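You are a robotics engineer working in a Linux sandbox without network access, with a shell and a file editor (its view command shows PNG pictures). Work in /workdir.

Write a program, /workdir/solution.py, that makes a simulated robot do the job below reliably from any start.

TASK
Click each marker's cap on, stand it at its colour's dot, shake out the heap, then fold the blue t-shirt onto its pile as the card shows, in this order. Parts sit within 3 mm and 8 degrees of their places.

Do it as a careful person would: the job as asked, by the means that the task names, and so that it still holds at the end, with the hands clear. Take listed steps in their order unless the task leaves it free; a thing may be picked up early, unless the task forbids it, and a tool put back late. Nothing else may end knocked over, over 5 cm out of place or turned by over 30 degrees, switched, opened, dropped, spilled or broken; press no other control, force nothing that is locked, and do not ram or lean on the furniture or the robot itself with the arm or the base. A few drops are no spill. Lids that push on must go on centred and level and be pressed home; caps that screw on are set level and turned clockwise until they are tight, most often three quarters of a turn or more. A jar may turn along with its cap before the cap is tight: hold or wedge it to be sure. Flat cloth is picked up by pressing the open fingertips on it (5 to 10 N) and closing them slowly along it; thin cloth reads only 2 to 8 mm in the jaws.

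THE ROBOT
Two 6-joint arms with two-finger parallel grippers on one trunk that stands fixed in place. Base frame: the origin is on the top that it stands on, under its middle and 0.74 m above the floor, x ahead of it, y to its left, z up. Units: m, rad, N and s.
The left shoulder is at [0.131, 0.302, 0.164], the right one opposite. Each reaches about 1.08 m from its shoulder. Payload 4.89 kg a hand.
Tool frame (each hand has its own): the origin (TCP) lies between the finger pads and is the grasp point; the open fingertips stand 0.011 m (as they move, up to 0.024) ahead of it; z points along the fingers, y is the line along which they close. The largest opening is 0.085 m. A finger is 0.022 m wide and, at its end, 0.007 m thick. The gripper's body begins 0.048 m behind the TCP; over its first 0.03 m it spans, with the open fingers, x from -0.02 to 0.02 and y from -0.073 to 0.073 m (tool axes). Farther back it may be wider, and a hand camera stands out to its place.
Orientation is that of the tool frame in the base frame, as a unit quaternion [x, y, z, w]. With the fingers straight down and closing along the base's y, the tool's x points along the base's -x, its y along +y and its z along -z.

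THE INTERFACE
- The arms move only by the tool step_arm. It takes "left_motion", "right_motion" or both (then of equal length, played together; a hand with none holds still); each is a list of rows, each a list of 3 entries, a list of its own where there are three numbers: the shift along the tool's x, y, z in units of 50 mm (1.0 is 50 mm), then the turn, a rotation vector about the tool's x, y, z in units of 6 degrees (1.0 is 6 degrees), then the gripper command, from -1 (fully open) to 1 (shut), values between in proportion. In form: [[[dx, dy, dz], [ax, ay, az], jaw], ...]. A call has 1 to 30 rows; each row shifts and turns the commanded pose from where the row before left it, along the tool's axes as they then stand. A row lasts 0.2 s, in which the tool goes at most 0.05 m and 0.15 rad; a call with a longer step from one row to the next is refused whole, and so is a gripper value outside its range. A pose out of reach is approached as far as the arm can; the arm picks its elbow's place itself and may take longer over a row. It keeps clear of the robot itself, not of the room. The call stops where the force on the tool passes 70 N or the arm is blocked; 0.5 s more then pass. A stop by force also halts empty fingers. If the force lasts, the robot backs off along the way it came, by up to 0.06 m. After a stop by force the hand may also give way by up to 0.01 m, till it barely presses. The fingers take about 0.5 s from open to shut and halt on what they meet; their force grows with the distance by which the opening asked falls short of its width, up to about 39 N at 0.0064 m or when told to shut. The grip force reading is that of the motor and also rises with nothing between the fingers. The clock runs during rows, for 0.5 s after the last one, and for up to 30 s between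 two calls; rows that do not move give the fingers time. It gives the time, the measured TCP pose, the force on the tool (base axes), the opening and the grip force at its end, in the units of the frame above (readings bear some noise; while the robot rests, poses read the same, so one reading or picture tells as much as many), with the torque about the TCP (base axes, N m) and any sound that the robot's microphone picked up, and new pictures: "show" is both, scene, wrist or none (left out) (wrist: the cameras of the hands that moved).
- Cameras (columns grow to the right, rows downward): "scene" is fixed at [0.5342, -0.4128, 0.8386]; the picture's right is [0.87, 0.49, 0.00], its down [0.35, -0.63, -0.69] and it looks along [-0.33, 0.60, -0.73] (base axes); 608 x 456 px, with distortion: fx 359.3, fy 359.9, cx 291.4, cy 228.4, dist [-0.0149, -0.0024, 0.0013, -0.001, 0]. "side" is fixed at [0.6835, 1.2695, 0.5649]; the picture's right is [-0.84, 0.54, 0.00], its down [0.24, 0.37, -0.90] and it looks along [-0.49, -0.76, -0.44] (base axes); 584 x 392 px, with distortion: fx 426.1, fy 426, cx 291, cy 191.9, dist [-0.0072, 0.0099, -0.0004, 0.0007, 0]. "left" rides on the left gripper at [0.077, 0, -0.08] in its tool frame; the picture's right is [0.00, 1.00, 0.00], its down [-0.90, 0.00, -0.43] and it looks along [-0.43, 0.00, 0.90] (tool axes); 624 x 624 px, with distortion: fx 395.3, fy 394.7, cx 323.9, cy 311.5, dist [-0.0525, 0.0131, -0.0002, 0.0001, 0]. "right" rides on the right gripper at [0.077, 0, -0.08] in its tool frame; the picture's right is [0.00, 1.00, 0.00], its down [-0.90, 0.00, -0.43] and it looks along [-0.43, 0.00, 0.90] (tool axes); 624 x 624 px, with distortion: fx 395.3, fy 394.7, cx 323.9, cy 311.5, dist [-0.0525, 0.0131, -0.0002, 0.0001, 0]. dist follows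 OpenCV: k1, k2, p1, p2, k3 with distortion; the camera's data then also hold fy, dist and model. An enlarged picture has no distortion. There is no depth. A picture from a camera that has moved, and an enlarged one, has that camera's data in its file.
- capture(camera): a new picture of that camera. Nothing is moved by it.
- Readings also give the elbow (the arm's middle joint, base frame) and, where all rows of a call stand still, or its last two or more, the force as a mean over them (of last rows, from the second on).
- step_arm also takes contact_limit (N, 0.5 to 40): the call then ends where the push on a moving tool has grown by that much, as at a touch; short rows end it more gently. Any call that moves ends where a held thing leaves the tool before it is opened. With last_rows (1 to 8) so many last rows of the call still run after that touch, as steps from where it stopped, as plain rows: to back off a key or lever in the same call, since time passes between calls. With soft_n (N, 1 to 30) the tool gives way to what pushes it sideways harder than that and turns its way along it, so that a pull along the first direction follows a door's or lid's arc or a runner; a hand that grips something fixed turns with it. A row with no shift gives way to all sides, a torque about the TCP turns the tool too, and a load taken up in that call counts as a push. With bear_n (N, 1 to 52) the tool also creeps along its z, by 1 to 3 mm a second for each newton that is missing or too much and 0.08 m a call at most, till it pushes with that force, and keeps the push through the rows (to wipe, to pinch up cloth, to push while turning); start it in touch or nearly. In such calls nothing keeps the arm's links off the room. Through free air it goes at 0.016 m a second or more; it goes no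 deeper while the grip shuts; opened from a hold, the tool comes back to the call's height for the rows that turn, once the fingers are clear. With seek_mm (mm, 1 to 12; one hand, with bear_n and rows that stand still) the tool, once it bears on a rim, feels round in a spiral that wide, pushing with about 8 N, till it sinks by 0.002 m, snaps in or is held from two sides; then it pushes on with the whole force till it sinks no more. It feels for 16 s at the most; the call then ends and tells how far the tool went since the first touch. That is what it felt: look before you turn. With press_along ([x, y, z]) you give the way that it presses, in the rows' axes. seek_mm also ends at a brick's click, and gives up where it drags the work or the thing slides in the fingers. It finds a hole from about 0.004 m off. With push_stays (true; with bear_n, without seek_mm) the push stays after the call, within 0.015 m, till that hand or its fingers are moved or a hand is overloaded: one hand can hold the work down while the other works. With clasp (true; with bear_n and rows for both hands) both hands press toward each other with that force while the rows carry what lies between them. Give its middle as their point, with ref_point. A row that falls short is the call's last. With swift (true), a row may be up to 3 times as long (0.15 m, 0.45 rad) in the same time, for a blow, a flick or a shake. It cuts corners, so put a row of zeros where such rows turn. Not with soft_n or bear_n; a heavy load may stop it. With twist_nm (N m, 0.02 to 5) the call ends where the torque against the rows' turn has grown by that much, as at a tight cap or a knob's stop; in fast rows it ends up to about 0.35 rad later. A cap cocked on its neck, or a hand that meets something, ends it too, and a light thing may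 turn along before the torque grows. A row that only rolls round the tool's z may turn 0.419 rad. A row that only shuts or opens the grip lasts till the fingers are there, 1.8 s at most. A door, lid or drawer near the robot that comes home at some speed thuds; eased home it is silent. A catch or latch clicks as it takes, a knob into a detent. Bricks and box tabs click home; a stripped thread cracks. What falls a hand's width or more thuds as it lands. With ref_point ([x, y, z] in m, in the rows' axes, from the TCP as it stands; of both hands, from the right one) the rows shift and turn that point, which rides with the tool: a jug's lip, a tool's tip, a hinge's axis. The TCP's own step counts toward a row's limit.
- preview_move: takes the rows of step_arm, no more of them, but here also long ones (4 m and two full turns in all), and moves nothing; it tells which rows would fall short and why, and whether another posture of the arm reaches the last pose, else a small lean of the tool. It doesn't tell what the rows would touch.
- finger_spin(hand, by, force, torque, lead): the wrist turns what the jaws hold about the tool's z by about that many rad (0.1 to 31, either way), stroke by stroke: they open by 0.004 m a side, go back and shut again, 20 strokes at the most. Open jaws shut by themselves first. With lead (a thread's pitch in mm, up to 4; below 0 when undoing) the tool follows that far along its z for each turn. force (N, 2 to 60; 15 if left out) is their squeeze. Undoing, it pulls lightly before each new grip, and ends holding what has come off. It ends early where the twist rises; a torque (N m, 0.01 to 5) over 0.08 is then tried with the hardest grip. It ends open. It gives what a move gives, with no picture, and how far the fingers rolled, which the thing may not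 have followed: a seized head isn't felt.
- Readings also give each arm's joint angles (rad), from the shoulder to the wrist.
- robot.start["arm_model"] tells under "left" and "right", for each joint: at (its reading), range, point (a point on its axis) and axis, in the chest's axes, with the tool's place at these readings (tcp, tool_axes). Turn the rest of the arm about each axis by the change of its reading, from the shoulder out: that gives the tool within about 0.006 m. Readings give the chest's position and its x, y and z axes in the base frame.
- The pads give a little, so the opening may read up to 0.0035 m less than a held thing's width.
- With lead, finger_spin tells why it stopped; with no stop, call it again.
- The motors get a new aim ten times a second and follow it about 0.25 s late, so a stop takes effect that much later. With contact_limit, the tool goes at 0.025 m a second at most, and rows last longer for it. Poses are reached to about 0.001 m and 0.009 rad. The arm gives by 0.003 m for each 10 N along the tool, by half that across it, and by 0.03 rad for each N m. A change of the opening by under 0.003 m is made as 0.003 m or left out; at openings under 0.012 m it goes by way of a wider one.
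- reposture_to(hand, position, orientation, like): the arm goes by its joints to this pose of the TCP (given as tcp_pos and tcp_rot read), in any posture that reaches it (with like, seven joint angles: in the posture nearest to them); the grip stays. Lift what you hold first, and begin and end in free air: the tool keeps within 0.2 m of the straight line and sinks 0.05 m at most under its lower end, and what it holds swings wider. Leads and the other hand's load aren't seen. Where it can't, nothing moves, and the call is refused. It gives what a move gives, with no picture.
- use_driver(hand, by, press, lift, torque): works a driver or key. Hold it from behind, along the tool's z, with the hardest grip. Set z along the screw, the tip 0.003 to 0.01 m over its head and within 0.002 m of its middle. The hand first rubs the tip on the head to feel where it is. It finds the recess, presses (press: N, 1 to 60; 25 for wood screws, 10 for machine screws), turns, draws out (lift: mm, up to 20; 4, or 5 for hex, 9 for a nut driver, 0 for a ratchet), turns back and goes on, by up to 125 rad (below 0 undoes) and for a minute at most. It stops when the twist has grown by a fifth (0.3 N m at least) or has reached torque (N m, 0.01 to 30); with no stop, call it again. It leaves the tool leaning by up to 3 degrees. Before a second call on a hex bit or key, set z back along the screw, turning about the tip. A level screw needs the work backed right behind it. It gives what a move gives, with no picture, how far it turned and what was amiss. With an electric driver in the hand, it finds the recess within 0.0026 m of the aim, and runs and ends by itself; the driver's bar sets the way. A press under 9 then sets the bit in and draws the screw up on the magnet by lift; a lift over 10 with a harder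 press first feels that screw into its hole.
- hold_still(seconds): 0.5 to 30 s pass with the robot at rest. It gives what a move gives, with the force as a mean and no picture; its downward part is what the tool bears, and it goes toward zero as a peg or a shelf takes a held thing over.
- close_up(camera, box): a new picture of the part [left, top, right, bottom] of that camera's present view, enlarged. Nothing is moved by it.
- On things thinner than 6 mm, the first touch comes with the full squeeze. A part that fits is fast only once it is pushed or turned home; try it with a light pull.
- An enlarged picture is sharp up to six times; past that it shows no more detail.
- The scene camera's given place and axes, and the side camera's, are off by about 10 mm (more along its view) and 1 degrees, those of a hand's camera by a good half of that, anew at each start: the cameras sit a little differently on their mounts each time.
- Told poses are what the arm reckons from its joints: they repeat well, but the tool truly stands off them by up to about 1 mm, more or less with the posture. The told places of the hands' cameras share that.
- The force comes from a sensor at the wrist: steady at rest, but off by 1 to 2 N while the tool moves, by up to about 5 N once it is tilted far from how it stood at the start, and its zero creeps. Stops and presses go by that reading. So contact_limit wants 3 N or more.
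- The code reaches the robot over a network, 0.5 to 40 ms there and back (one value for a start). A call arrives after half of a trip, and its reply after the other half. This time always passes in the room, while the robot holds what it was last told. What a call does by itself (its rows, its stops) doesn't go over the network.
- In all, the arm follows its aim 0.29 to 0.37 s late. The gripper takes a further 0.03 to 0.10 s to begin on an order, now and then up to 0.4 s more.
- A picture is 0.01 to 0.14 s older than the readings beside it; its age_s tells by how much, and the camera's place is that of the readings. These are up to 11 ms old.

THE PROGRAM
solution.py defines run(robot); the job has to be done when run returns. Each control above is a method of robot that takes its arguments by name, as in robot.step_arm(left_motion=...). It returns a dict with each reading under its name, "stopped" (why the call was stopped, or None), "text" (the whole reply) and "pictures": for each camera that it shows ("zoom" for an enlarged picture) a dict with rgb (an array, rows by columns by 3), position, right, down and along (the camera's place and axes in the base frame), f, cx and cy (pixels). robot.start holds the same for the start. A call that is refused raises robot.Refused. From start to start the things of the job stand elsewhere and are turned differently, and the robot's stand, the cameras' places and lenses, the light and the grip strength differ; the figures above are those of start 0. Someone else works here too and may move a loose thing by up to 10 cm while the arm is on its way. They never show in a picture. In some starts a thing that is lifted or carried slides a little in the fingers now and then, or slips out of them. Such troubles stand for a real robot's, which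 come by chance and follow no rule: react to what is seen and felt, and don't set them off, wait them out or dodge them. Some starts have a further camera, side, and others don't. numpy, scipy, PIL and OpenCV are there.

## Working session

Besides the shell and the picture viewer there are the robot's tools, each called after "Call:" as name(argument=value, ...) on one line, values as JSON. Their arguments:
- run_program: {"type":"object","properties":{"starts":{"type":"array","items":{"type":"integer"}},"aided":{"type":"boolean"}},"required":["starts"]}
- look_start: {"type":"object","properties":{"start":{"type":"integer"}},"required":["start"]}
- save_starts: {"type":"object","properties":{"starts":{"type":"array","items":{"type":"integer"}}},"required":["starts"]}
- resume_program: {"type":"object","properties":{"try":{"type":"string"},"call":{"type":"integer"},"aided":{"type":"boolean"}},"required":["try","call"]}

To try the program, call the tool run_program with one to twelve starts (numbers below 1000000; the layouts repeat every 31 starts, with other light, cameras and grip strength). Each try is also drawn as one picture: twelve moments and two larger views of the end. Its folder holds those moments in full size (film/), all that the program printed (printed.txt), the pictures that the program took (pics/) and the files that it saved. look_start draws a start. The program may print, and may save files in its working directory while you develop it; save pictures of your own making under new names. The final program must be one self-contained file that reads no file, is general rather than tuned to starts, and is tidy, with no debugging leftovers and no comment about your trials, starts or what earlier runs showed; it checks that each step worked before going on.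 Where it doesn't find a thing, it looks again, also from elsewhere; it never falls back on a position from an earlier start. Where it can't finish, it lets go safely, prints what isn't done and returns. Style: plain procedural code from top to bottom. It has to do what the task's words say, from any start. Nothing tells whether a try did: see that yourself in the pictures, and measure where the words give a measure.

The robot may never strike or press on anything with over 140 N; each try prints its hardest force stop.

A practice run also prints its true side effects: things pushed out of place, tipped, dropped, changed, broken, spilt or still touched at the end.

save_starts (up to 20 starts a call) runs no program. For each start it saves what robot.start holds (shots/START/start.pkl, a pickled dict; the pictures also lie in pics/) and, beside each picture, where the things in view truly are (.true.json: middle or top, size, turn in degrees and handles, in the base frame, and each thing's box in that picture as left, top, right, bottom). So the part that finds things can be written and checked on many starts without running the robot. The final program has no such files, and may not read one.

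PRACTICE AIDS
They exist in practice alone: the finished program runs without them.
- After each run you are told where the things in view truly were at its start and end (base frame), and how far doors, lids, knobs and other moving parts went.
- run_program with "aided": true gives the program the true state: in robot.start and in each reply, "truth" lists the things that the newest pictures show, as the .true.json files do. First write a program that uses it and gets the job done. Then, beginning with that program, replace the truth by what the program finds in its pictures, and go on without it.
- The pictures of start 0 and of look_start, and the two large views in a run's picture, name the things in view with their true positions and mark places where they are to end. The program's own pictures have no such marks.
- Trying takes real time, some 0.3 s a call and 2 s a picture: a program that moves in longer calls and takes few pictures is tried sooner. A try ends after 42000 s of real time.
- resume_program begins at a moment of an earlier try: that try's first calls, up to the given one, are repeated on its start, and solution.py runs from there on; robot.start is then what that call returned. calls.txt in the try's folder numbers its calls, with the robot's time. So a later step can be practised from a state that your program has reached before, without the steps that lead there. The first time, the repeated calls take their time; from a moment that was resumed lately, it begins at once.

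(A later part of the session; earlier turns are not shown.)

```bash
cd /workdir; ls src; wc -l src/*.py | tail -50; for d in runs/068_start*; do echo "== $d"; grep -E "STUCK|CRASH|leant|open|check|pinch|neck off|on pile" $d/log.txt | cut -c1-200; done
```

```text
b1.py
base.py
c1.py
cam.py
cloth.py
cloth_v1.py
cloth_v2.py
cloth_v3.py
cloth_v4.py
dbg.py
e1.py
e2.py
e3.py
e4.py
e5.py
e6.py
e7.py
e8.py
e9.py
f1.py
f2.py
f3.py
fold.py
fold_v1.py
g1.py
g2.py
g3.py
g4.py
g5.py
g6.py
g7.py
h1.py
kin.py
kin_old.py
kin_v1.py
kin_v2.py
markers.py
rods.py
see.py
shirt.py
shirt_v1.py
x1.py
x2.py
x3.py
x4.py
x5.py
y1.py
y2.py
y3.py
z1.py
z2.py
z3.py
   115 src/cam.py
   156 src/cloth.py
   149 src/cloth_v1.py
   123 src/cloth_v2.py
   146 src/cloth_v3.py
   148 src/cloth_v4.py
   164 src/dbg.py
    33 src/e1.py
    24 src/e2.py
    51 src/e3.py
    37 src/e4.py
    31 src/e5.py
    45 src/e6.py
    89 src/e7.py
    51 src/e8.py
    64 src/e9.py
    71 src/f1.py
    34 src/f2.py
    34 src/f3.py
   151 src/fold.py
   159 src/fold_v1.py
    88 src/g1.py
    91 src/g2.py
    55 src/g3.py
    14 src/g4.py
    52 src/g5.py
    84 src/g6.py
    65 src/g7.py
   117 src/h1.py
   181 src/kin.py
    67 src/kin_old.py
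   125 src/kin_v1.py
   166 src/kin_v2.py
   296 src/markers.py
    96 src/rods.py
   125 src/see.py
   302 src/shirt.py
   284 src/shirt_v1.py
    20 src/x1.py
    18 src/x2.py
    52 src/x3.py
    48 src/x4.py
   134 src/x5.py
    17 src/y1.py
    17 src/y2.py
    39 src/y3.py
    92 src/z1.py
    52 src/z2.py
    35 src/z3.py
  4835 total
== runs/068_start1
   truth barestereo {'corners': [[0.165, 0.953, -0.037], [0.128, 1.05, -0.033], [-0.027, 1.005, -0.03], [-0.029, 0.857, -0.036]], 'top_z': 0.088, 'own_corners': [[0.037, 0.877, -0.038], [0.029, 0.954,
   truth bare {'corners': [[0.165, 0.953, -0.037], [0.128, 1.05, -0.033], [-0.027, 1.005, -0.03], [-0.029, 0.857, -0.036]], 'top_z': 0.088, 'own_corners': [[0.037, 0.877, -0.038], [0.029, 0.954, -0.03
   truth heap {'corners': [[0.165, 0.953, -0.037], [0.128, 1.05, -0.033], [-0.027, 1.005, -0.03], [-0.029, 0.857, -0.036]], 'top_z': 0.088, 'own_corners': [[0.037, 0.877, -0.038], [0.029, 0.954, -0.03
[pinch l[273.  -0.] cost 1] t=59.0 wall=323 | l [-0.02, 0.951, -0.012] F[-1.2, -0.9, 9.5] w0.0043 | r [0.42, -0.06, 0.28] F[0.3, 0.4, 0.1] w0.0853
   truth hang {'corners': [[0.467, 0.345, 0.231], [0.385, 0.447, 0.406], [0.291, 0.349, 0.351], [0.376, 0.259, 0.314]], 'top_z': 0.674, 'own_corners': [[0.293, 0.338, 0.353], [0.445, 0.365, 0.194], [0
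   truth tail {'corners': [[0.5, 0.359, 0.003], [0.242, 0.716, 0.068], [0.23, 0.706, 0.084], [0.363, 0.342, 0.003]], 'top_z': 0.137, 'own_corners': [[0.264, 0.428, 0.004], [0.478, 0.321, 0.002], [0.41
[pinch r[21.  0.] cost 2] t=94.1 wall=958 | l [0.256, 0.675, 0.148] F[0.2, -0.3, 0.0] w0.0041 | r [0.47, 0.328, 0.026] F[0.4, -1.9, 9.4] w0.0024
   truth diag {'corners': [[0.409, 0.619, 0.007], [0.104, 0.749, 0.009], [-0.021, 0.655, 0.012], [0.323, 0.27, 0.004]], 'top_z': 0.037, 'own_corners': [[0.285, 0.507, 0.001], [0.319, 0.274, 0.015], [0
open [0.151 0.253 1.613] [0.347 0.34  1.815] 0.58 print 18.0 | 1 94 1.00 | -1 295 0.49
[pinch r[94. 30.] l[239.  -0.] cost 18] t=143.6 wall=1454 | l [0.39, 0.616, 0.026] F[1.8, -2.1, 10.4] w0.0020 | r [0.317, 0.287, 0.028] F[0.1, -0.8, 10.1] w0.0020
   truth flat {'corners': [[0.519, 0.381, 0.002], [0.538, 0.748, 0.0], [0.01, 0.635, 0.002], [0.175, 0.298, 0.006]], 'top_z': 0.018, 'own_corners': [[0.508, 0.38, 0.005], [0.184, 0.301, 0.002], [0.01,
open [0.35  0.333 1.789] [0.347 0.34  1.815] 0.92 print 0.0 | -1 103 0.94 | 1 103 1.00
[pinch r[122.  29.] l[317.  45.] cost 37] t=177.3 wall=1707 | l [0.03, 0.611, 0.026] F[-2.8, 0.1, 10.6] w0.0015 | r [0.186, 0.315, 0.027] F[0.5, 0.1, 11.7] w0.0020
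   truth one {'corners': [[0.519, 0.381, 0.002], [0.538, 0.748, 0.0], [0.162, 0.755, 0.006], [0.257, 0.315, 0.011]], 'top_z': 0.023, 'own_corners': [[0.509, 0.381, 0.005], [0.318, 0.325, 0.014], [0.31
check -1 [0.354 0.331 1.797] 0.84 0.98 -0.003 0.015
[pinch r[103.  15.] l[68.  0.] cost 4] t=205.8 wall=1819 | l [0.499, 0.716, 0.026] F[0.2, -2.4, 11.5] w0.0020 | r [0.497, 0.402, 0.027] F[1.5, 0.0, 9.5] w0.0028
   truth strip {'corners': [[0.445, 0.36, 0.006], [0.326, 0.802, 0.005], [0.157, 0.749, 0.012], [0.257, 0.315, 0.011]], 'top_z': 0.056, 'own_corners': [[0.375, 0.353, 0.007], [0.316, 0.324, 0.015], [0
check 1 [0.352 0.327 1.799] 0.80 0.99 -0.001 0.014
   truth bare {'corners': [[0.445, 0.36, 0.006], [0.326, 0.802, 0.005], [0.157, 0.749, 0.012], [0.257, 0.315, 0.011]], 'top_z': 0.056, 'own_corners': [[0.375, 0.353, 0.007], [0.316, 0.324, 0.015], [0.
[pinch r[193.  15.] l[193.  45.] cost 12] t=245.4 wall=2031 | l [0.42, 0.376, 0.027] F[1.5, -2.8, 13.5] w0.0041 | r [0.277, 0.332, 0.028] F[0.6, -2.5, 10.9] w0.0064
   truth dragged {'corners': [[0.473, -0.07, 0.06], [0.46, 0.18, 0.059], [0.286, 0.164, 0.064], [0.299, -0.083, 0.206]], 'top_z': 0.254, 'own_corners': [[0.383, -0.061, 0.228], [0.334, -0.081, 0.254],
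neck off [0.022 0.036]
   truth pile {'corners': [[0.481, -0.053, 0.033], [0.46, 0.18, 0.06], [0.286, 0.164, 0.064], [0.289, -0.057, 0.041]], 'top_z': 0.099, 'own_corners': [[0.381, 0.103, 0.078], [0.332, 0.119, 0.078], [0.
[pinch l[183.  -0.] r[  3. -14.] cost 2] t=297.3 wall=2491 | l [0.276, 0.089, 0.074] F[0.5, 4.3, 7.7] w0.0000 | r [0.427, 0.1, 0.081] F[0.1, 3.1, 8.9] w0.0084
[pinch l[182.  -0.] r[  3. -14.] cost 2] t=305.3 wall=2711 | l [0.276, 0.084, 0.074] F[-1.8, 2.0, 2.1] w0.0000 | r [0.427, 0.1, 0.081] F[0.0, 1.4, 9.4] w0.0084
[pinch l[183.  -0.] r[  3. -14.] cost 2] t=314.0 wall=2904 | l [0.277, 0.081, 0.076] F[0.4, 2.3, 5.8] w0.0000 | r [0.428, 0.099, 0.081] F[0.6, 0.8, 9.6] w0.0084
STUCK the fingers didn't get hold of the shirt ['job', 'fold_shirt', 'turn_onto_pile', 'pinch']
   truth strip {'corners': [[0.454, 0.373, 0.027], [0.361, 0.477, 0.035], [0.265, 0.416, 0.037], [0.351, 0.263, 0.006]], 'top_z': 0.089, 'own_corners': [[0.308, 0.398, 0.072], [0.285, 0.303, 0.002], [
== runs/068_start10
   truth barestereo {'corners': [[0.083, 1.074, -0.037], [0.031, 1.163, -0.033], [-0.115, 1.095, -0.03], [-0.094, 0.948, -0.036]], 'top_z': 0.088, 'own_corners': [[-0.031, 0.978, -0.038], [-0.052, 1.0
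   truth bare {'corners': [[0.083, 1.074, -0.037], [0.031, 1.163, -0.033], [-0.115, 1.095, -0.03], [-0.094, 0.948, -0.036]], 'top_z': 0.088, 'own_corners': [[-0.031, 0.978, -0.038], [-0.052, 1.053, -0
   truth heap {'corners': [[0.083, 1.074, -0.037], [0.031, 1.163, -0.033], [-0.115, 1.095, -0.03], [-0.094, 0.948, -0.036]], 'top_z': 0.088, 'own_corners': [[-0.031, 0.978, -0.038], [-0.052, 1.053, -0
[pinch l[288.  -0.] cost 1] t=54.4 wall=322 | l [-0.102, 1.033, -0.012] F[-1.4, -2.4, 9.9] w0.0043 | r [0.42, 0.04, 0.28] F[0.4, 0.5, -0.5] w0.0853
   truth hang {'corners': [[0.468, 0.443, 0.219], [0.373, 0.561, 0.319], [0.31, 0.482, 0.418], [0.366, 0.355, 0.326]], 'top_z': 0.674, 'own_corners': [[0.313, 0.453, 0.362], [0.458, 0.457, 0.197], [0.
   truth tail {'corners': [[0.514, 0.459, 0.015], [0.227, 0.816, 0.075], [0.214, 0.815, 0.079], [0.481, 0.415, 0.014]], 'top_z': 0.143, 'own_corners': [[0.288, 0.552, 0.006], [0.486, 0.418, 0.004], [0
[pinch r[13. 15.] cost 10] t=90.2 wall=1021 | l [0.26, 0.776, 0.151] F[0.1, -0.3, 0.1] w0.0041 | r [0.485, 0.437, 0.028] F[0.9, -3.0, 10.2] w0.0020
   truth diag {'corners': [[0.439, 0.678, 0.004], [0.122, 0.816, 0.002], [-0.012, 0.656, 0.008], [0.327, 0.33, 0.002]], 'top_z': 0.033, 'own_corners': [[0.331, 0.648, 0.002], [0.322, 0.331, 0.01], [0.
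open [0.164 0.326 1.555] [0.349 0.38  1.85 ] 0.59 print 19.4 | 1 89 1.00 | -1 130 0.67
[pinch r[109.  16.] l[73. 32.] cost 45] t=141.2 wall=1456 | l [0.422, 0.674, 0.028] F[2.8, -2.3, 11.0] w0.0015 | r [0.317, 0.352, 0.027] F[1.2, -2.2, 10.9] w0.0020
   truth flat {'corners': [[0.525, 0.404, 0.011], [0.541, 0.797, -0.012], [0.018, 0.666, 0.004], [0.186, 0.332, 0.002]], 'top_z': 0.025, 'own_corners': [[0.525, 0.404, 0.011], [0.186, 0.332, 0.002], [
open [0.365 0.367 1.788] [0.349 0.38  1.85 ] 0.84 print 0.0 | -1 100 0.92 | 1 102 0.87
[pinch r[103.  30.] l[337.  47.] cost 55] t=175.8 wall=1689 | l [0.047, 0.647, 0.025] F[-1.2, -2.1, 12.3] w0.0024 | r [0.197, 0.349, 0.028] F[-0.2, -1.9, 11.1] w0.0020
   truth one {'corners': [[0.526, 0.404, 0.011], [0.54, 0.797, -0.013], [0.205, 0.823, 0.017], [0.273, 0.353, 0.004]], 'top_z': 0.042, 'own_corners': [[0.526, 0.404, 0.011], [0.337, 0.36, 0.015], [0.3
check -1 [0.377 0.369 1.753] 0.66 0.81 -0.007 0.043
[pinch r[100.  30.] l[65.  0.] cost 4] t=206.8 wall=1880 | l [0.499, 0.762, 0.026] F[1.8, -1.1, 8.8] w0.0032 | r [0.5, 0.419, 0.027] F[3.2, -0.7, 10.9] w0.0043
   truth strip {'corners': [[0.459, 0.394, 0.002], [0.368, 0.826, 0.017], [0.195, 0.821, 0.012], [0.277, 0.352, 0.003]], 'top_z': 0.04, 'own_corners': [[0.408, 0.392, 0.025], [0.341, 0.362, 0.015], [0
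check 1 [0.377 0.368 1.789] 0.78 0.93 -0.004 0.018
   truth bare {'corners': [[0.459, 0.394, 0.002], [0.368, 0.826, 0.017], [0.195, 0.821, 0.012], [0.277, 0.352, 0.003]], 'top_z': 0.04, 'own_corners': [[0.408, 0.392, 0.025], [0.341, 0.362, 0.015], [0.
[pinch r[193.  14.] l[193.  44.] cost 27] t=244.3 wall=2107 | l [0.439, 0.41, 0.027] F[1.9, -1.1, 10.9] w0.0032 | r [0.297, 0.372, 0.028] F[0.7, -0.6, 11.1] w0.0041
   truth dragged {'corners': [[0.433, 0.001, 0.232], [0.445, 0.266, 0.059], [0.291, 0.292, 0.065], [0.272, 0.02, 0.068]], 'top_z': 0.265, 'own_corners': [[0.389, 0.04, 0.24], [0.328, 0.037, 0.265], [0
neck off [ 0.022 -0.005]
   truth pile {'corners': [[0.456, 0.045, 0.021], [0.445, 0.266, 0.061], [0.291, 0.292, 0.065], [0.271, 0.033, 0.044]], 'top_z': 0.112, 'own_corners': [[0.391, 0.208, 0.078], [0.308, 0.215, 0.097], [0
[pinch l[183.  -0.] r[  3. -14.] cost 2] t=294.7 wall=2692 | l [0.277, 0.192, 0.079] F[-1.5, 3.9, 8.5] w0.0080 | r [0.426, 0.199, 0.08] F[-1.8, 2.0, 10.4] w0.0076
   truth pile {'corners': [[0.465, 0.063, 0.063], [0.451, 0.264, 0.066], [0.216, 0.242, 0.068], [0.24, 0.067, 0.053]], 'top_z': 0.087, 'own_corners': [[0.274, 0.128, 0.058], [0.25, 0.219, 0.052], [0.3
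on pile [-0.118  0.137 -0.125  0.096] 22.16
   truth stereo {'corners': [[0.465, 0.063, 0.063], [0.451, 0.264, 0.066], [0.216, 0.242, 0.068], [0.24, 0.067, 0.053]], 'top_z': 0.087, 'own_corners': [[0.274, 0.128, 0.058], [0.25, 0.219, 0.052], [0
== runs/068_start12
   truth barestereo {'corners': [[0.144, 0.953, -0.034], [0.12, 1.087, -0.033], [-0.034, 1.038, -0.03], [-0.032, 0.89, -0.036]], 'top_z': 0.088, 'own_corners': [[0.034, 0.911, -0.038], [0.024, 0.989, 
   truth bare {'corners': [[0.144, 0.953, -0.034], [0.12, 1.087, -0.033], [-0.034, 1.038, -0.03], [-0.032, 0.89, -0.036]], 'top_z': 0.088, 'own_corners': [[0.034, 0.911, -0.038], [0.024, 0.989, -0.039
   truth heap {'corners': [[0.144, 0.953, -0.034], [0.12, 1.087, -0.033], [-0.034, 1.038, -0.03], [-0.032, 0.89, -0.036]], 'top_z': 0.088, 'own_corners': [[0.034, 0.911, -0.038], [0.024, 0.989, -0.039
[pinch l[264.  -0.] cost 1] t=60.7 wall=364 | l [-0.02, 0.998, -0.011] F[-2.8, -0.5, 9.8] w0.0068 | r [0.47, -0.01, 0.28] F[0.1, 0.2, -0.7] w0.0853
   truth hang {'corners': [[0.501, 0.347, 0.261], [0.486, 0.461, 0.342], [0.332, 0.437, 0.33], [0.362, 0.348, 0.381]], 'top_z': 0.675, 'own_corners': [[0.38, 0.344, 0.337], [0.471, 0.402, 0.192], [0.4
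   truth tail {'corners': [[0.534, 0.405, 0.007], [0.309, 0.766, 0.102], [0.283, 0.765, 0.113], [0.468, 0.333, 0.002]], 'top_z': 0.147, 'own_corners': [[0.337, 0.442, 0.008], [0.476, 0.34, 0.002], [0.
[pinch r[4. 0.] cost 3] t=96.2 wall=989 | l [0.308, 0.728, 0.153] F[0.2, -0.5, 0.3] w0.0068 | r [0.468, 0.357, 0.025] F[1.0, -2.3, 8.5] w0.0025
   truth diag {'corners': [[0.452, 0.656, 0.007], [0.126, 0.771, 0.003], [0.03, 0.68, 0.012], [0.411, 0.334, 0.002]], 'top_z': 0.035, 'own_corners': [[0.388, 0.606, 0.002], [0.413, 0.343, 0.006], [0.4
open [0.225 0.282 1.672] [0.398 0.33  1.85 ] 0.51 print 16.0 | 1 96 0.81 | -1 134 0.56
[pinch r[96.  0.] l[241.   0.] cost 10] t=145.4 wall=1622 | l [0.438, 0.659, 0.026] F[-0.5, -2.3, 11.1] w0.0015 | r [0.382, 0.354, 0.029] F[2.7, 0.8, 9.5] w0.0056
   truth flat {'corners': [[0.596, 0.69, -0.003], [0.246, 0.756, 0.002], [0.209, 0.285, 0.003], [0.526, 0.306, 0.002]], 'top_z': 0.028, 'own_corners': [[0.519, 0.306, 0.01], [0.226, 0.284, 0.023], [0.
open [0.379 0.29  1.719] [0.398 0.33  1.85 ] 0.87 print 0.0 | -1 98 0.95 | 1 94 0.87
[pinch r[99. 15.] l[314.  58.] cost 30] t=178.8 wall=1842 | l [0.078, 0.596, 0.023] F[-0.1, 2.8, 13.0] w0.0015 | r [0.218, 0.306, 0.028] F[-2.8, 0.0, 10.2] w0.0019
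   truth one {'corners': [[0.528, 0.307, 0.002], [0.589, 0.698, 0.0], [0.211, 0.722, 0.012], [0.288, 0.281, 0.002]], 'top_z': 0.039, 'own_corners': [[0.522, 0.307, 0.01], [0.359, 0.296, 0.018], [0.362
check -1 [0.388 0.291 1.736] 0.82 0.91 -0.006 0.030
[pinch r[100.  -0.] l[64.  0.] cost 0] t=203.5 wall=1957 | l [0.549, 0.666, 0.026] F[2.5, -1.2, 9.8] w0.0025 | r [0.512, 0.324, 0.025] F[0.7, 0.7, 9.4] w0.0025
   truth strip {'corners': [[0.486, 0.311, 0.008], [0.389, 0.759, 0.004], [0.207, 0.724, 0.011], [0.288, 0.281, 0.002]], 'top_z': 0.04, 'own_corners': [[0.436, 0.294, 0.014], [0.359, 0.296, 0.018], [0
check 1 [0.385 0.29  1.752] 0.89 1.00 -0.007 0.013
   truth bare {'corners': [[0.486, 0.311, 0.008], [0.389, 0.759, 0.004], [0.207, 0.724, 0.011], [0.288, 0.281, 0.002]], 'top_z': 0.04, 'own_corners': [[0.436, 0.294, 0.014], [0.359, 0.296, 0.018], [0.
[pinch r[231.  -5.] l[211.  27.] cost 34] t=239.9 wall=2236 | l [0.453, 0.319, 0.029] F[1.1, -0.9, 9.7] w0.0040 | r [0.311, 0.306, 0.029] F[0.7, -1.6, 9.6] w0.0009
[pinch r[230.  -5.] l[211.  27.] cost 34] t=247.8 wall=2363 | l [0.453, 0.319, 0.029] F[1.0, -0.8, 9.7] w0.0040 | r [0.309, 0.312, 0.028] F[0.1, -1.4, 8.7] w0.0000
[pinch r[231.  -6.] l[211.  27.] cost 34] t=255.5 wall=2472 | l [0.453, 0.319, 0.029] F[1.1, -1.2, 9.7] w0.0040 | r [0.308, 0.321, 0.029] F[-0.6, -3.0, 9.6] w0.0000
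STUCK the fingers didn't get hold of the shirt ['job', 'fold_shirt', 'fold_hem', 'pinch']
   truth strip {'corners': [[0.483, 0.308, 0.008], [0.389, 0.759, 0.004], [0.207, 0.724, 0.012], [0.307, 0.274, 0.008]], 'top_z': 0.039, 'own_corners': [[0.422, 0.313, 0.011], [0.363, 0.29, 0.019], [0
== runs/068_start13
   truth barestereo {'corners': [[0.122, 0.828, -0.034], [0.087, 0.959, -0.033], [-0.063, 0.897, -0.03], [-0.048, 0.75, -0.036]], 'top_z': 0.088, 'own_corners': [[0.016, 0.776, -0.038], [-0.001, 0.853
   truth bare {'corners': [[0.122, 0.828, -0.034], [0.087, 0.959, -0.033], [-0.063, 0.897, -0.03], [-0.048, 0.75, -0.036]], 'top_z': 0.088, 'own_corners': [[0.016, 0.776, -0.038], [-0.001, 0.853, -0.0
   truth heap {'corners': [[0.122, 0.828, -0.034], [0.087, 0.959, -0.033], [-0.063, 0.897, -0.03], [-0.048, 0.75, -0.036]], 'top_z': 0.088, 'own_corners': [[0.016, 0.776, -0.038], [-0.001, 0.853, -0.0
[pinch l[285.  -0.] cost 1] t=59.3 wall=294 | l [-0.051, 0.834, -0.012] F[-1.9, -2.0, 10.1] w0.0041 | r [0.42, -0.16, 0.28] F[0.2, 0.0, 0.6] w0.0853
   truth hang {'corners': [[0.466, 0.333, 0.218], [0.396, 0.451, 0.318], [0.311, 0.397, 0.419], [0.352, 0.255, 0.322]], 'top_z': 0.671, 'own_corners': [[0.302, 0.352, 0.36], [0.457, 0.345, 0.196], [0.
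   truth tail {'corners': [[0.513, 0.348, 0.008], [0.24, 0.725, 0.056], [0.225, 0.705, 0.081], [0.486, 0.307, 0.014]], 'top_z': 0.133, 'own_corners': [[0.289, 0.442, 0.001], [0.49, 0.31, 0.004], [0.41
< truncated lines 193-328 >
... [0.588, 0.706, 0.008], [0.059, 0.625, 0.002], [0.215, 0.297, 0.015]], 'top_z': 0.02, 'own_corners': [[0.539, 0.336, 0.008], [0.21, 0.31, 0.005], [0.05
open [0.386 0.304 1.742] [0.399 0.33  1.85 ] 0.96 print 0.0 | -1 100 1.00 | 1 100 0.98
[pinch r[99. 15.] l[315.  58.] cost 30] t=211.4 wall=1741 | l [0.078, 0.605, 0.024] F[-5.0, -0.5, 11.8] w0.0000 | r [0.219, 0.316, 0.028] F[-0.8, -1.5, 11.5] w0.0017
[pinch r[99. 15.] l[315.  58.] cost 30] t=219.2 wall=1793 | l [0.082, 0.61, 0.023] F[-4.0, -1.4, 10.5] w0.0000 | r [0.219, 0.316, 0.028] F[-1.2, -1.3, 11.4] w0.0017
[pinch r[99. 15.] l[315.  58.] cost 30] t=228.1 wall=1856 | l [0.087, 0.615, 0.024] F[-5.2, -0.5, 13.3] w0.0012 | r [0.219, 0.316, 0.028] F[-1.1, -1.2, 11.2] w0.0017
   truth one {'corners': [[0.549, 0.338, 0.012], [0.588, 0.706, 0.008], [0.211, 0.737, 0.013], [0.305, 0.285, 0.013]], 'top_z': 0.033, 'own_corners': [[0.539, 0.336, 0.008], [0.353, 0.327, 0.016], [0.
check -1 [0.389 0.304 1.754] 0.91 1.00 -0.007 0.013
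[pinch r[101.  15.] l[66.  0.] cost 1] t=252.3 wall=1954 | l [0.548, 0.681, 0.026] F[2.0, -1.0, 9.7] w0.0020 | r [0.534, 0.358, 0.026] F[3.5, -0.5, 11.6] w0.0020
   truth strip {'corners': [[0.476, 0.326, 0.011], [0.399, 0.766, 0.017], [0.213, 0.738, 0.014], [0.307, 0.284, 0.012]], 'top_z': 0.039, 'own_corners': [[0.412, 0.306, 0.012], [0.354, 0.327, 0.016], [
check 1 [0.379 0.299 1.735] 0.84 0.95 -0.004 0.022
   truth bare {'corners': [[0.476, 0.326, 0.011], [0.399, 0.766, 0.017], [0.213, 0.738, 0.014], [0.307, 0.284, 0.012]], 'top_z': 0.039, 'own_corners': [[0.412, 0.306, 0.012], [0.354, 0.327, 0.016], [0
[pinch r[149. -10.] l[189.  15.] cost 28] t=292.1 wall=2244 | l [0.442, 0.334, 0.029] F[2.8, -1.4, 9.1] w0.0049 | r [0.318, 0.306, 0.029] F[-3.2, -1.1, 10.0] w0.0000
[pinch r[149. -10.] l[189.  15.] cost 28] t=299.5 wall=2372 | l [0.442, 0.334, 0.029] F[2.7, -1.3, 8.9] w0.0049 | r [0.317, 0.312, 0.029] F[-3.1, -1.8, 10.5] w0.0000
[pinch r[149.  -9.] l[189.  15.] cost 28] t=311.1 wall=2563 | l [0.442, 0.334, 0.029] F[2.9, -1.5, 8.9] w0.0049 | r [0.317, 0.319, 0.028] F[0.2, -2.8, 10.3] w0.0029
   truth dragged {'corners': [[0.522, 0.22, 0.063], [0.335, 0.225, 0.062], [0.329, -0.024, 0.069], [0.464, -0.062, 0.197]], 'top_z': 0.247, 'own_corners': [[0.457, -0.028, 0.243], [0.376, 0.005, 0.22]
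neck off [0.026 0.033]
   truth pile {'corners': [[0.515, 0.005, 0.024], [0.523, 0.22, 0.063], [0.335, 0.225, 0.062], [0.327, -0.017, 0.034]], 'top_z': 0.103, 'own_corners': [[0.452, 0.157, 0.096], [0.35, 0.143, 0.067], [0.
[pinch l[182.  -1.] r[  2. -14.] cost 2] t=359.0 wall=2902 | l [0.326, 0.141, 0.077] F[-1.7, 0.2, 8.9] w0.0029 | r [0.476, 0.149, 0.081] F[1.5, 1.3, 9.2] w0.0081
[pinch l[182.   0.] r[  2. -14.] cost 2] t=371.7 wall=3148 | l [0.326, 0.135, 0.077] F[-1.3, 3.7, 9.3] w0.0023 | r [0.476, 0.148, 0.081] F[1.2, 0.8, 10.6] w0.0081
[pinch l[182.   0.] r[  2. -14.] cost 2] t=384.2 wall=3369 | l [0.326, 0.134, 0.077] F[-1.1, 1.7, 9.8] w0.0032 | r [0.476, 0.148, 0.081] F[1.7, 0.2, 9.8] w0.0081
STUCK the fingers didn't get hold of the shirt ['job', 'fold_shirt', 'turn_onto_pile', 'pinch']
   truth strip {'corners': [[0.54, 0.42, 0.01], [0.345, 0.723, 0.011], [0.339, 0.715, 0.009], [0.405, 0.376, 0.008]], 'top_z': 0.089, 'own_corners': [[0.409, 0.519, 0.031], [0.354, 0.656, 0.037], [0.4
== runs/068_start4
   truth barestereo {'corners': [[0.07, 1.0, -0.034], [0.035, 1.131, -0.033], [-0.114, 1.069, -0.03], [-0.1, 0.922, -0.036]], 'top_z': 0.088, 'own_corners': [[-0.036, 0.948, -0.038], [-0.053, 1.025, -
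   truth bare {'corners': [[0.07, 1.0, -0.034], [0.035, 1.131, -0.033], [-0.114, 1.069, -0.03], [-0.1, 0.922, -0.036]], 'top_z': 0.088, 'own_corners': [[-0.036, 0.948, -0.038], [-0.053, 1.025, -0.039]
   truth heap {'corners': [[0.07, 1.0, -0.034], [0.035, 1.131, -0.033], [-0.114, 1.069, -0.03], [-0.1, 0.922, -0.036]], 'top_z': 0.088, 'own_corners': [[-0.036, 0.948, -0.038], [-0.053, 1.025, -0.039]
[pinch l[288.  -0.] cost 1] t=50.9 wall=129 | l [-0.126, 0.998, -0.014] F[-2.7, -0.9, 9.7] w0.0000 | r [0.419, 0.04, 0.281] F[0.2, 0.2, -0.6] w0.0853
[pinch l[288.  -0.] cost 1] t=57.5 wall=251 | l [-0.121, 1.0, -0.013] F[-2.6, -1.0, 9.8] w0.0000 | r [0.419, 0.04, 0.281] F[0.3, 0.2, -0.5] w0.0853
[pinch l[288.   0.] cost 1] t=64.5 wall=383 | l [-0.114, 1.003, -0.013] F[-2.5, -1.1, 9.4] w0.0000 | r [0.419, 0.04, 0.281] F[0.3, 0.3, -0.5] w0.0853
STUCK the fingers didn't get hold of the shirt ['job', 'fold_shirt', 'lay_open', 'shake_out', 'pinch']
   truth bare {'corners': [[0.075, 0.999, -0.038], [0.041, 1.135, -0.034], [-0.107, 1.072, -0.031], [-0.091, 0.928, -0.037]], 'top_z': 0.083, 'own_corners': [[-0.034, 0.948, -0.038], [-0.045, 1.029, -
   truth heap {'corners': [[0.075, 0.999, -0.038], [0.041, 1.135, -0.034], [-0.107, 1.072, -0.031], [-0.091, 0.928, -0.037]], 'top_z': 0.083, 'own_corners': [[-0.034, 0.948, -0.038], [-0.045, 1.029, -
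[pinch l[273.  -0.] cost 1] t=85.2 wall=782 | l [-0.083, 1.032, -0.01] F[-3.1, -1.2, 10.0] w0.0051 | r [0.419, 0.04, 0.28] F[0.0, -0.2, -0.2] w0.0853
   truth hang {'corners': [[0.463, 0.417, 0.251], [0.418, 0.548, 0.346], [0.291, 0.496, 0.329], [0.348, 0.383, 0.343]], 'top_z': 0.668, 'own_corners': [[0.359, 0.406, 0.325], [0.424, 0.471, 0.189], [0
   truth tail {'corners': [[0.493, 0.483, 0.002], [0.281, 0.816, 0.074], [0.236, 0.823, 0.121], [0.414, 0.406, 0.003]], 'top_z': 0.149, 'own_corners': [[0.329, 0.488, 0.011], [0.434, 0.416, 0.002], [0
[pinch r[28.  1.] cost 29] t=125.6 wall=1511 | l [0.258, 0.776, 0.163] F[0.5, -0.7, -0.2] w0.0048 | r [0.428, 0.429, 0.026] F[-0.2, -3.0, 9.9] w0.0065
   truth diag {'corners': [[0.408, 0.689, 0.004], [0.108, 0.797, 0.005], [0.0, 0.705, 0.011], [0.331, 0.343, 0.008]], 'top_z': 0.029, 'own_corners': [[0.352, 0.62, 0.004], [0.34, 0.347, 0.016], [0.4, 
open [0.187 0.305 1.669] [0.348 0.38  1.85 ] 0.42 print 18.0 | 1 99 0.76 | -1 132 0.59
[pinch r[119.  16.] l[244.   0.] cost 32] t=176.1 wall=1868 | l [0.391, 0.687, 0.026] F[1.9, -2.3, 9.8] w0.0024 | r [0.34, 0.368, 0.028] F[1.6, -0.5, 8.7] w0.0027
   truth flat {'corners': [[0.519, 0.404, 0.002], [0.531, 0.764, -0.002], [0.01, 0.662, 0.003], [0.175, 0.332, 0.002]], 'top_z': 0.018, 'own_corners': [[0.504, 0.4, 0.008], [0.186, 0.334, 0.002], [0.0
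open [0.347 0.352 1.768] [0.348 0.38  1.85 ] 0.94 print 0.0 | -1 101 0.98 | 1 102 0.95
[pinch r[122.  29.] l[336.  46.] cost 66] t=211.4 wall=2083 | l [0.034, 0.639, 0.026] F[-0.6, -0.6, 12.3] w0.0017 | r [0.186, 0.346, 0.028] F[-2.1, -1.4, 11.8] w0.0027
   truth one {'corners': [[0.519, 0.404, 0.002], [0.531, 0.764, -0.002], [0.169, 0.778, 0.006], [0.258, 0.334, 0.002]], 'top_z': 0.031, 'own_corners': [[0.504, 0.4, 0.008], [0.303, 0.354, 0.017], [0.3
check -1 [0.354 0.35  1.76 ] 0.69 0.94 -0.004 0.019
[pinch r[281. -30.] l[66.  0.] cost 7] t=240.3 wall=2266 | l [0.498, 0.732, 0.027] F[1.9, -0.8, 10.7] w0.0024 | r [0.499, 0.416, 0.027] F[2.3, -1.6, 9.3] w0.0024
   truth strip {'corners': [[0.445, 0.387, 0.012], [0.357, 0.818, 0.006], [0.164, 0.778, 0.006], [0.26, 0.333, 0.002]], 'top_z': 0.041, 'own_corners': [[0.386, 0.376, 0.009], [0.304, 0.353, 0.017], [0
check 1 [0.354 0.35  1.782] 0.59 0.95 -0.001 0.017
   truth bare {'corners': [[0.445, 0.387, 0.012], [0.357, 0.818, 0.006], [0.164, 0.778, 0.006], [0.26, 0.333, 0.002]], 'top_z': 0.041, 'own_corners': [[0.386, 0.376, 0.009], [0.304, 0.353, 0.017], [0.
[pinch r[152.   5.] l[192.  30.] cost 36] t=277.6 wall=2505 | l [0.417, 0.397, 0.029] F[0.2, -1.0, 11.8] w0.0068 | r [0.276, 0.357, 0.028] F[-0.7, -1.4, 9.8] w0.0000
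[pinch r[152.   5.] l[192.  30.] cost 36] t=284.5 wall=2622 | l [0.417, 0.397, 0.029] F[-0.2, -0.8, 12.0] w0.0068 | r [0.274, 0.362, 0.033] F[-0.2, -0.2, -0.8] w0.0000
[pinch r[152.   6.] l[192.  30.] cost 36] t=291.6 wall=2734 | l [0.417, 0.397, 0.029] F[-0.2, -0.9, 12.1] w0.0068 | r [0.272, 0.37, 0.032] F[-0.1, -0.2, -0.3] w0.0000
STUCK the fingers didn't get hold of the shirt ['job', 'fold_shirt', 'fold_hem', 'pinch']
   truth strip {'corners': [[0.44, 0.392, 0.014], [0.357, 0.806, 0.006], [0.164, 0.77, 0.006], [0.245, 0.331, 0.002]], 'top_z': 0.041, 'own_corners': [[0.374, 0.377, 0.006], [0.293, 0.331, 0.012], [0.
== runs/068_start6
   truth barestereo {'corners': [[0.107, 0.932, -0.034], [0.057, 1.059, -0.033], [-0.084, 0.982, -0.03], [-0.054, 0.837, -0.036]], 'top_z': 0.088, 'own_corners': [[0.007, 0.87, -0.038], [-0.018, 0.944
   truth bare {'corners': [[0.107, 0.932, -0.034], [0.057, 1.059, -0.033], [-0.084, 0.982, -0.03], [-0.054, 0.837, -0.036]], 'top_z': 0.088, 'own_corners': [[0.007, 0.87, -0.038], [-0.018, 0.944, -0.0
   truth heap {'corners': [[0.107, 0.932, -0.034], [0.057, 1.059, -0.033], [-0.084, 0.982, -0.03], [-0.054, 0.837, -0.036]], 'top_z': 0.088, 'own_corners': [[0.007, 0.87, -0.038], [-0.018, 0.944, -0.0
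[pinch l[274.  -0.] cost 1] t=57.5 wall=324 | l [-0.064, 0.943, -0.011] F[-2.4, -1.1, 9.7] w0.0051 | r [0.42, -0.06, 0.28] F[-0.5, 0.9, -0.3] w0.0851
   truth hang {'corners': [[0.466, 0.327, 0.234], [0.359, 0.451, 0.44], [0.292, 0.357, 0.32], [0.429, 0.27, 0.286]], 'top_z': 0.675, 'own_corners': [[0.353, 0.296, 0.34], [0.441, 0.352, 0.194], [0.4, 
   truth tail {'corners': [[0.496, 0.361, 0.01], [0.269, 0.699, 0.125], [0.215, 0.658, 0.077], [0.441, 0.281, 0.003]], 'top_z': 0.158, 'own_corners': [[0.327, 0.397, 0.013], [0.461, 0.308, 0.002], [0.
[pinch r[18.  0.] cost 1] t=91.7 wall=860 | l [0.257, 0.675, 0.168] F[-0.2, -0.8, 0.6] w0.0029 | r [0.438, 0.306, 0.026] F[0.3, -1.1, 8.9] w0.0029
   truth diag {'corners': [[0.392, 0.638, 0.007], [0.21, 0.736, 0.004], [-0.025, 0.663, 0.012], [0.341, 0.272, 0.002]], 'top_z': 0.034, 'own_corners': [[0.302, 0.533, 0.007], [0.325, 0.282, 0.016], [0
open [0.194 0.251 1.742] [0.347 0.34  1.815] 0.56 print 21.0 | 1 101 0.83 | -1 305 0.56
[pinch r[281. -15.] l[246.  -0.] cost 8] t=147.1 wall=1320 | l [0.377, 0.64, 0.025] F[0.7, -0.3, 8.2] w0.0019 | r [0.345, 0.298, 0.027] F[0.6, -1.7, 10.6] w0.0019
   truth flat {'corners': [[0.516, 0.382, 0.002], [0.514, 0.741, 0.004], [0.018, 0.628, 0.006], [0.182, 0.294, 0.012]], 'top_z': 0.023, 'own_corners': [[0.495, 0.378, 0.005], [0.202, 0.303, 0.003], [0
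open [0.351 0.32  1.763] [0.347 0.34  1.815] 0.75 print 0.0 | -1 99 0.86 | 1 102 0.95
[pinch r[279. -15.] l[314.  45.] cost 17] t=186.8 wall=1559 | l [0.033, 0.613, 0.029] F[-0.7, 2.2, 2.1] w0.0000 | r [0.188, 0.315, 0.027] F[-3.3, -0.9, 8.9] w0.0019
[pinch r[279. -15.] l[314.  45.] cost 17] t=193.8 wall=1663 | l [0.035, 0.619, 0.03] F[0.2, 1.9, 2.2] w0.0000 | r [0.188, 0.315, 0.027] F[-3.1, -1.2, 8.9] w0.0019
[pinch r[279. -15.] l[314.  45.] cost 17] t=201.9 wall=1744 | l [0.044, 0.622, 0.026] F[-1.5, 3.9, 9.3] w0.0000 | r [0.188, 0.315, 0.027] F[-2.8, -1.0, 8.8] w0.0019
STUCK the fingers didn't get hold of the shirt ['job', 'fold_shirt', 'lay_open', 'spread', 'pinch']
   truth flat {'corners': [[0.513, 0.385, 0.002], [0.5, 0.745, 0.008], [0.01, 0.618, 0.006], [0.198, 0.293, 0.011]], 'top_z': 0.023, 'own_corners': [[0.494, 0.38, 0.005], [0.218, 0.306, 0.002], [0.01,
== runs/068_start9
   truth barestereo {'corners': [[0.098, 1.027, -0.034], [0.056, 1.157, -0.033], [-0.09, 1.087, -0.03], [-0.068, 0.941, -0.036]], 'top_z': 0.088, 'own_corners': [[-0.005, 0.971, -0.038], [-0.026, 1.04
   truth bare {'corners': [[0.098, 1.027, -0.034], [0.056, 1.157, -0.033], [-0.09, 1.087, -0.03], [-0.068, 0.941, -0.036]], 'top_z': 0.088, 'own_corners': [[-0.005, 0.971, -0.038], [-0.026, 1.046, -0.
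   truth heap {'corners': [[0.098, 1.027, -0.034], [0.056, 1.157, -0.033], [-0.09, 1.087, -0.03], [-0.068, 0.941, -0.036]], 'top_z': 0.088, 'own_corners': [[-0.005, 0.971, -0.038], [-0.026, 1.046, -0.
[pinch l[285.  -1.] cost 1] t=51.6 wall=173 | l [-0.076, 1.03, -0.011] F[-0.8, -0.5, 9.2] w0.0029 | r [0.42, 0.04, 0.28] F[1.0, 0.7, -0.5] w0.0851
   truth hang {'corners': [[0.449, 0.424, 0.234], [0.405, 0.551, 0.289], [0.333, 0.531, 0.508], [0.355, 0.348, 0.33]], 'top_z': 0.677, 'own_corners': [[0.318, 0.461, 0.365], [0.438, 0.456, 0.197], [0.
   truth tail {'corners': [[0.493, 0.428, 0.019], [0.254, 0.791, 0.119], [0.209, 0.777, 0.073], [0.438, 0.4, 0.002]], 'top_z': 0.141, 'own_corners': [[0.291, 0.543, 0.002], [0.458, 0.412, 0.002], [0.3
[pinch r[143.  17.] cost 33] t=84.2 wall=750 | l [0.256, 0.776, 0.148] F[-0.1, -0.1, 0.2] w0.0029 | r [0.444, 0.428, 0.028] F[1.9, 0.1, 8.9] w0.0032
   truth diag {'corners': [[0.434, 0.72, 0.004], [0.213, 0.841, 0.002], [-0.004, 0.705, 0.006], [0.323, 0.377, 0.002]], 'top_z': 0.032, 'own_corners': [[0.3, 0.598, 0.002], [0.349, 0.388, 0.01], [0.42
open [0.183 0.351 1.626] [0.349 0.39  1.85 ] 0.57 print 17.8 | 1 92 1.00 | -1 134 0.60
[pinch r[112.  32.] l[237.  -0.] cost 39] t=128.4 wall=1173 | l [0.418, 0.719, 0.026] F[2.6, -0.6, 9.2] w0.0025 | r [0.337, 0.403, 0.028] F[3.5, 0.3, 10.1] w0.0021
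   truth flat {'corners': [[0.507, 0.407, 0.003], [0.539, 0.794, 0.007], [0.003, 0.678, 0.001], [0.179, 0.345, 0.002]], 'top_z': 0.017, 'own_corners': [[0.5, 0.408, 0.01], [0.186, 0.344, 0.008], [0.00
open [0.349 0.377 1.788] [0.349 0.39  1.85 ] 0.97 print 0.0 | -1 102 0.97 | 1 103 0.98
[pinch r[103.  30.] l[358.  47.] cost 77] t=165.8 wall=1488 | l [0.03, 0.654, 0.026] F[-1.0, -1.3, 14.8] w0.0015 | r [0.189, 0.363, 0.028] F[-0.2, -0.9, 11.5] w0.0015
   truth one {'corners': [[0.507, 0.407, 0.003], [0.539, 0.794, 0.006], [0.166, 0.803, 0.013], [0.257, 0.361, 0.009]], 'top_z': 0.031, 'own_corners': [[0.501, 0.409, 0.01], [0.332, 0.371, 0.005], [0.3
check -1 [0.358 0.379 1.777] 0.78 0.96 -0.006 0.020
[pinch r[102.  30.] l[67.  0.] cost 5] t=193.7 wall=1682 | l [0.5, 0.765, 0.027] F[3.4, -1.6, 10.3] w0.0029 | r [0.493, 0.425, 0.028] F[3.9, 0.3, 11.7] w0.0021
   truth strip {'corners': [[0.45, 0.4, 0.008], [0.323, 0.837, 0.016], [0.145, 0.787, 0.012], [0.257, 0.36, 0.008]], 'top_z': 0.038, 'own_corners': [[0.397, 0.388, 0.005], [0.333, 0.371, 0.005], [0.28
check 1 [0.355 0.372 1.829] 0.66 1.00 -0.003 0.015
   truth bare {'corners': [[0.45, 0.4, 0.008], [0.323, 0.837, 0.016], [0.145, 0.787, 0.012], [0.257, 0.36, 0.008]], 'top_z': 0.038, 'own_corners': [[0.397, 0.388, 0.005], [0.333, 0.371, 0.005], [0.289
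[pinch r[195.  15.] l[195.  45.] cost 25] t=231.9 wall=1895 | l [0.431, 0.41, 0.028] F[2.9, 0.5, 11.7] w0.0000 | r [0.274, 0.383, 0.028] F[1.2, -1.0, 10.2] w0.0044
[pinch r[195.  15.] l[195.  45.] cost 25] t=240.9 wall=2032 | l [0.428, 0.416, 0.028] F[2.0, 1.3, 10.3] w0.0021 | r [0.274, 0.383, 0.028] F[1.1, -0.9, 10.5] w0.0044
[pinch r[195.  15.] l[195.  45.] cost 25] t=250.1 wall=2211 | l [0.426, 0.423, 0.028] F[3.3, 0.9, 8.5] w0.0011 | r [0.274, 0.383, 0.028] F[1.1, -1.0, 10.5] w0.0044
STUCK the fingers didn't get hold of the shirt ['job', 'fold_shirt', 'fold_hem', 'pinch']
   truth strip {'corners': [[0.432, 0.404, 0.002], [0.323, 0.837, 0.016], [0.145, 0.787, 0.012], [0.253, 0.363, 0.007]], 'top_z': 0.038, 'own_corners': [[0.393, 0.395, 0.011], [0.326, 0.37, 0.008], [0
```

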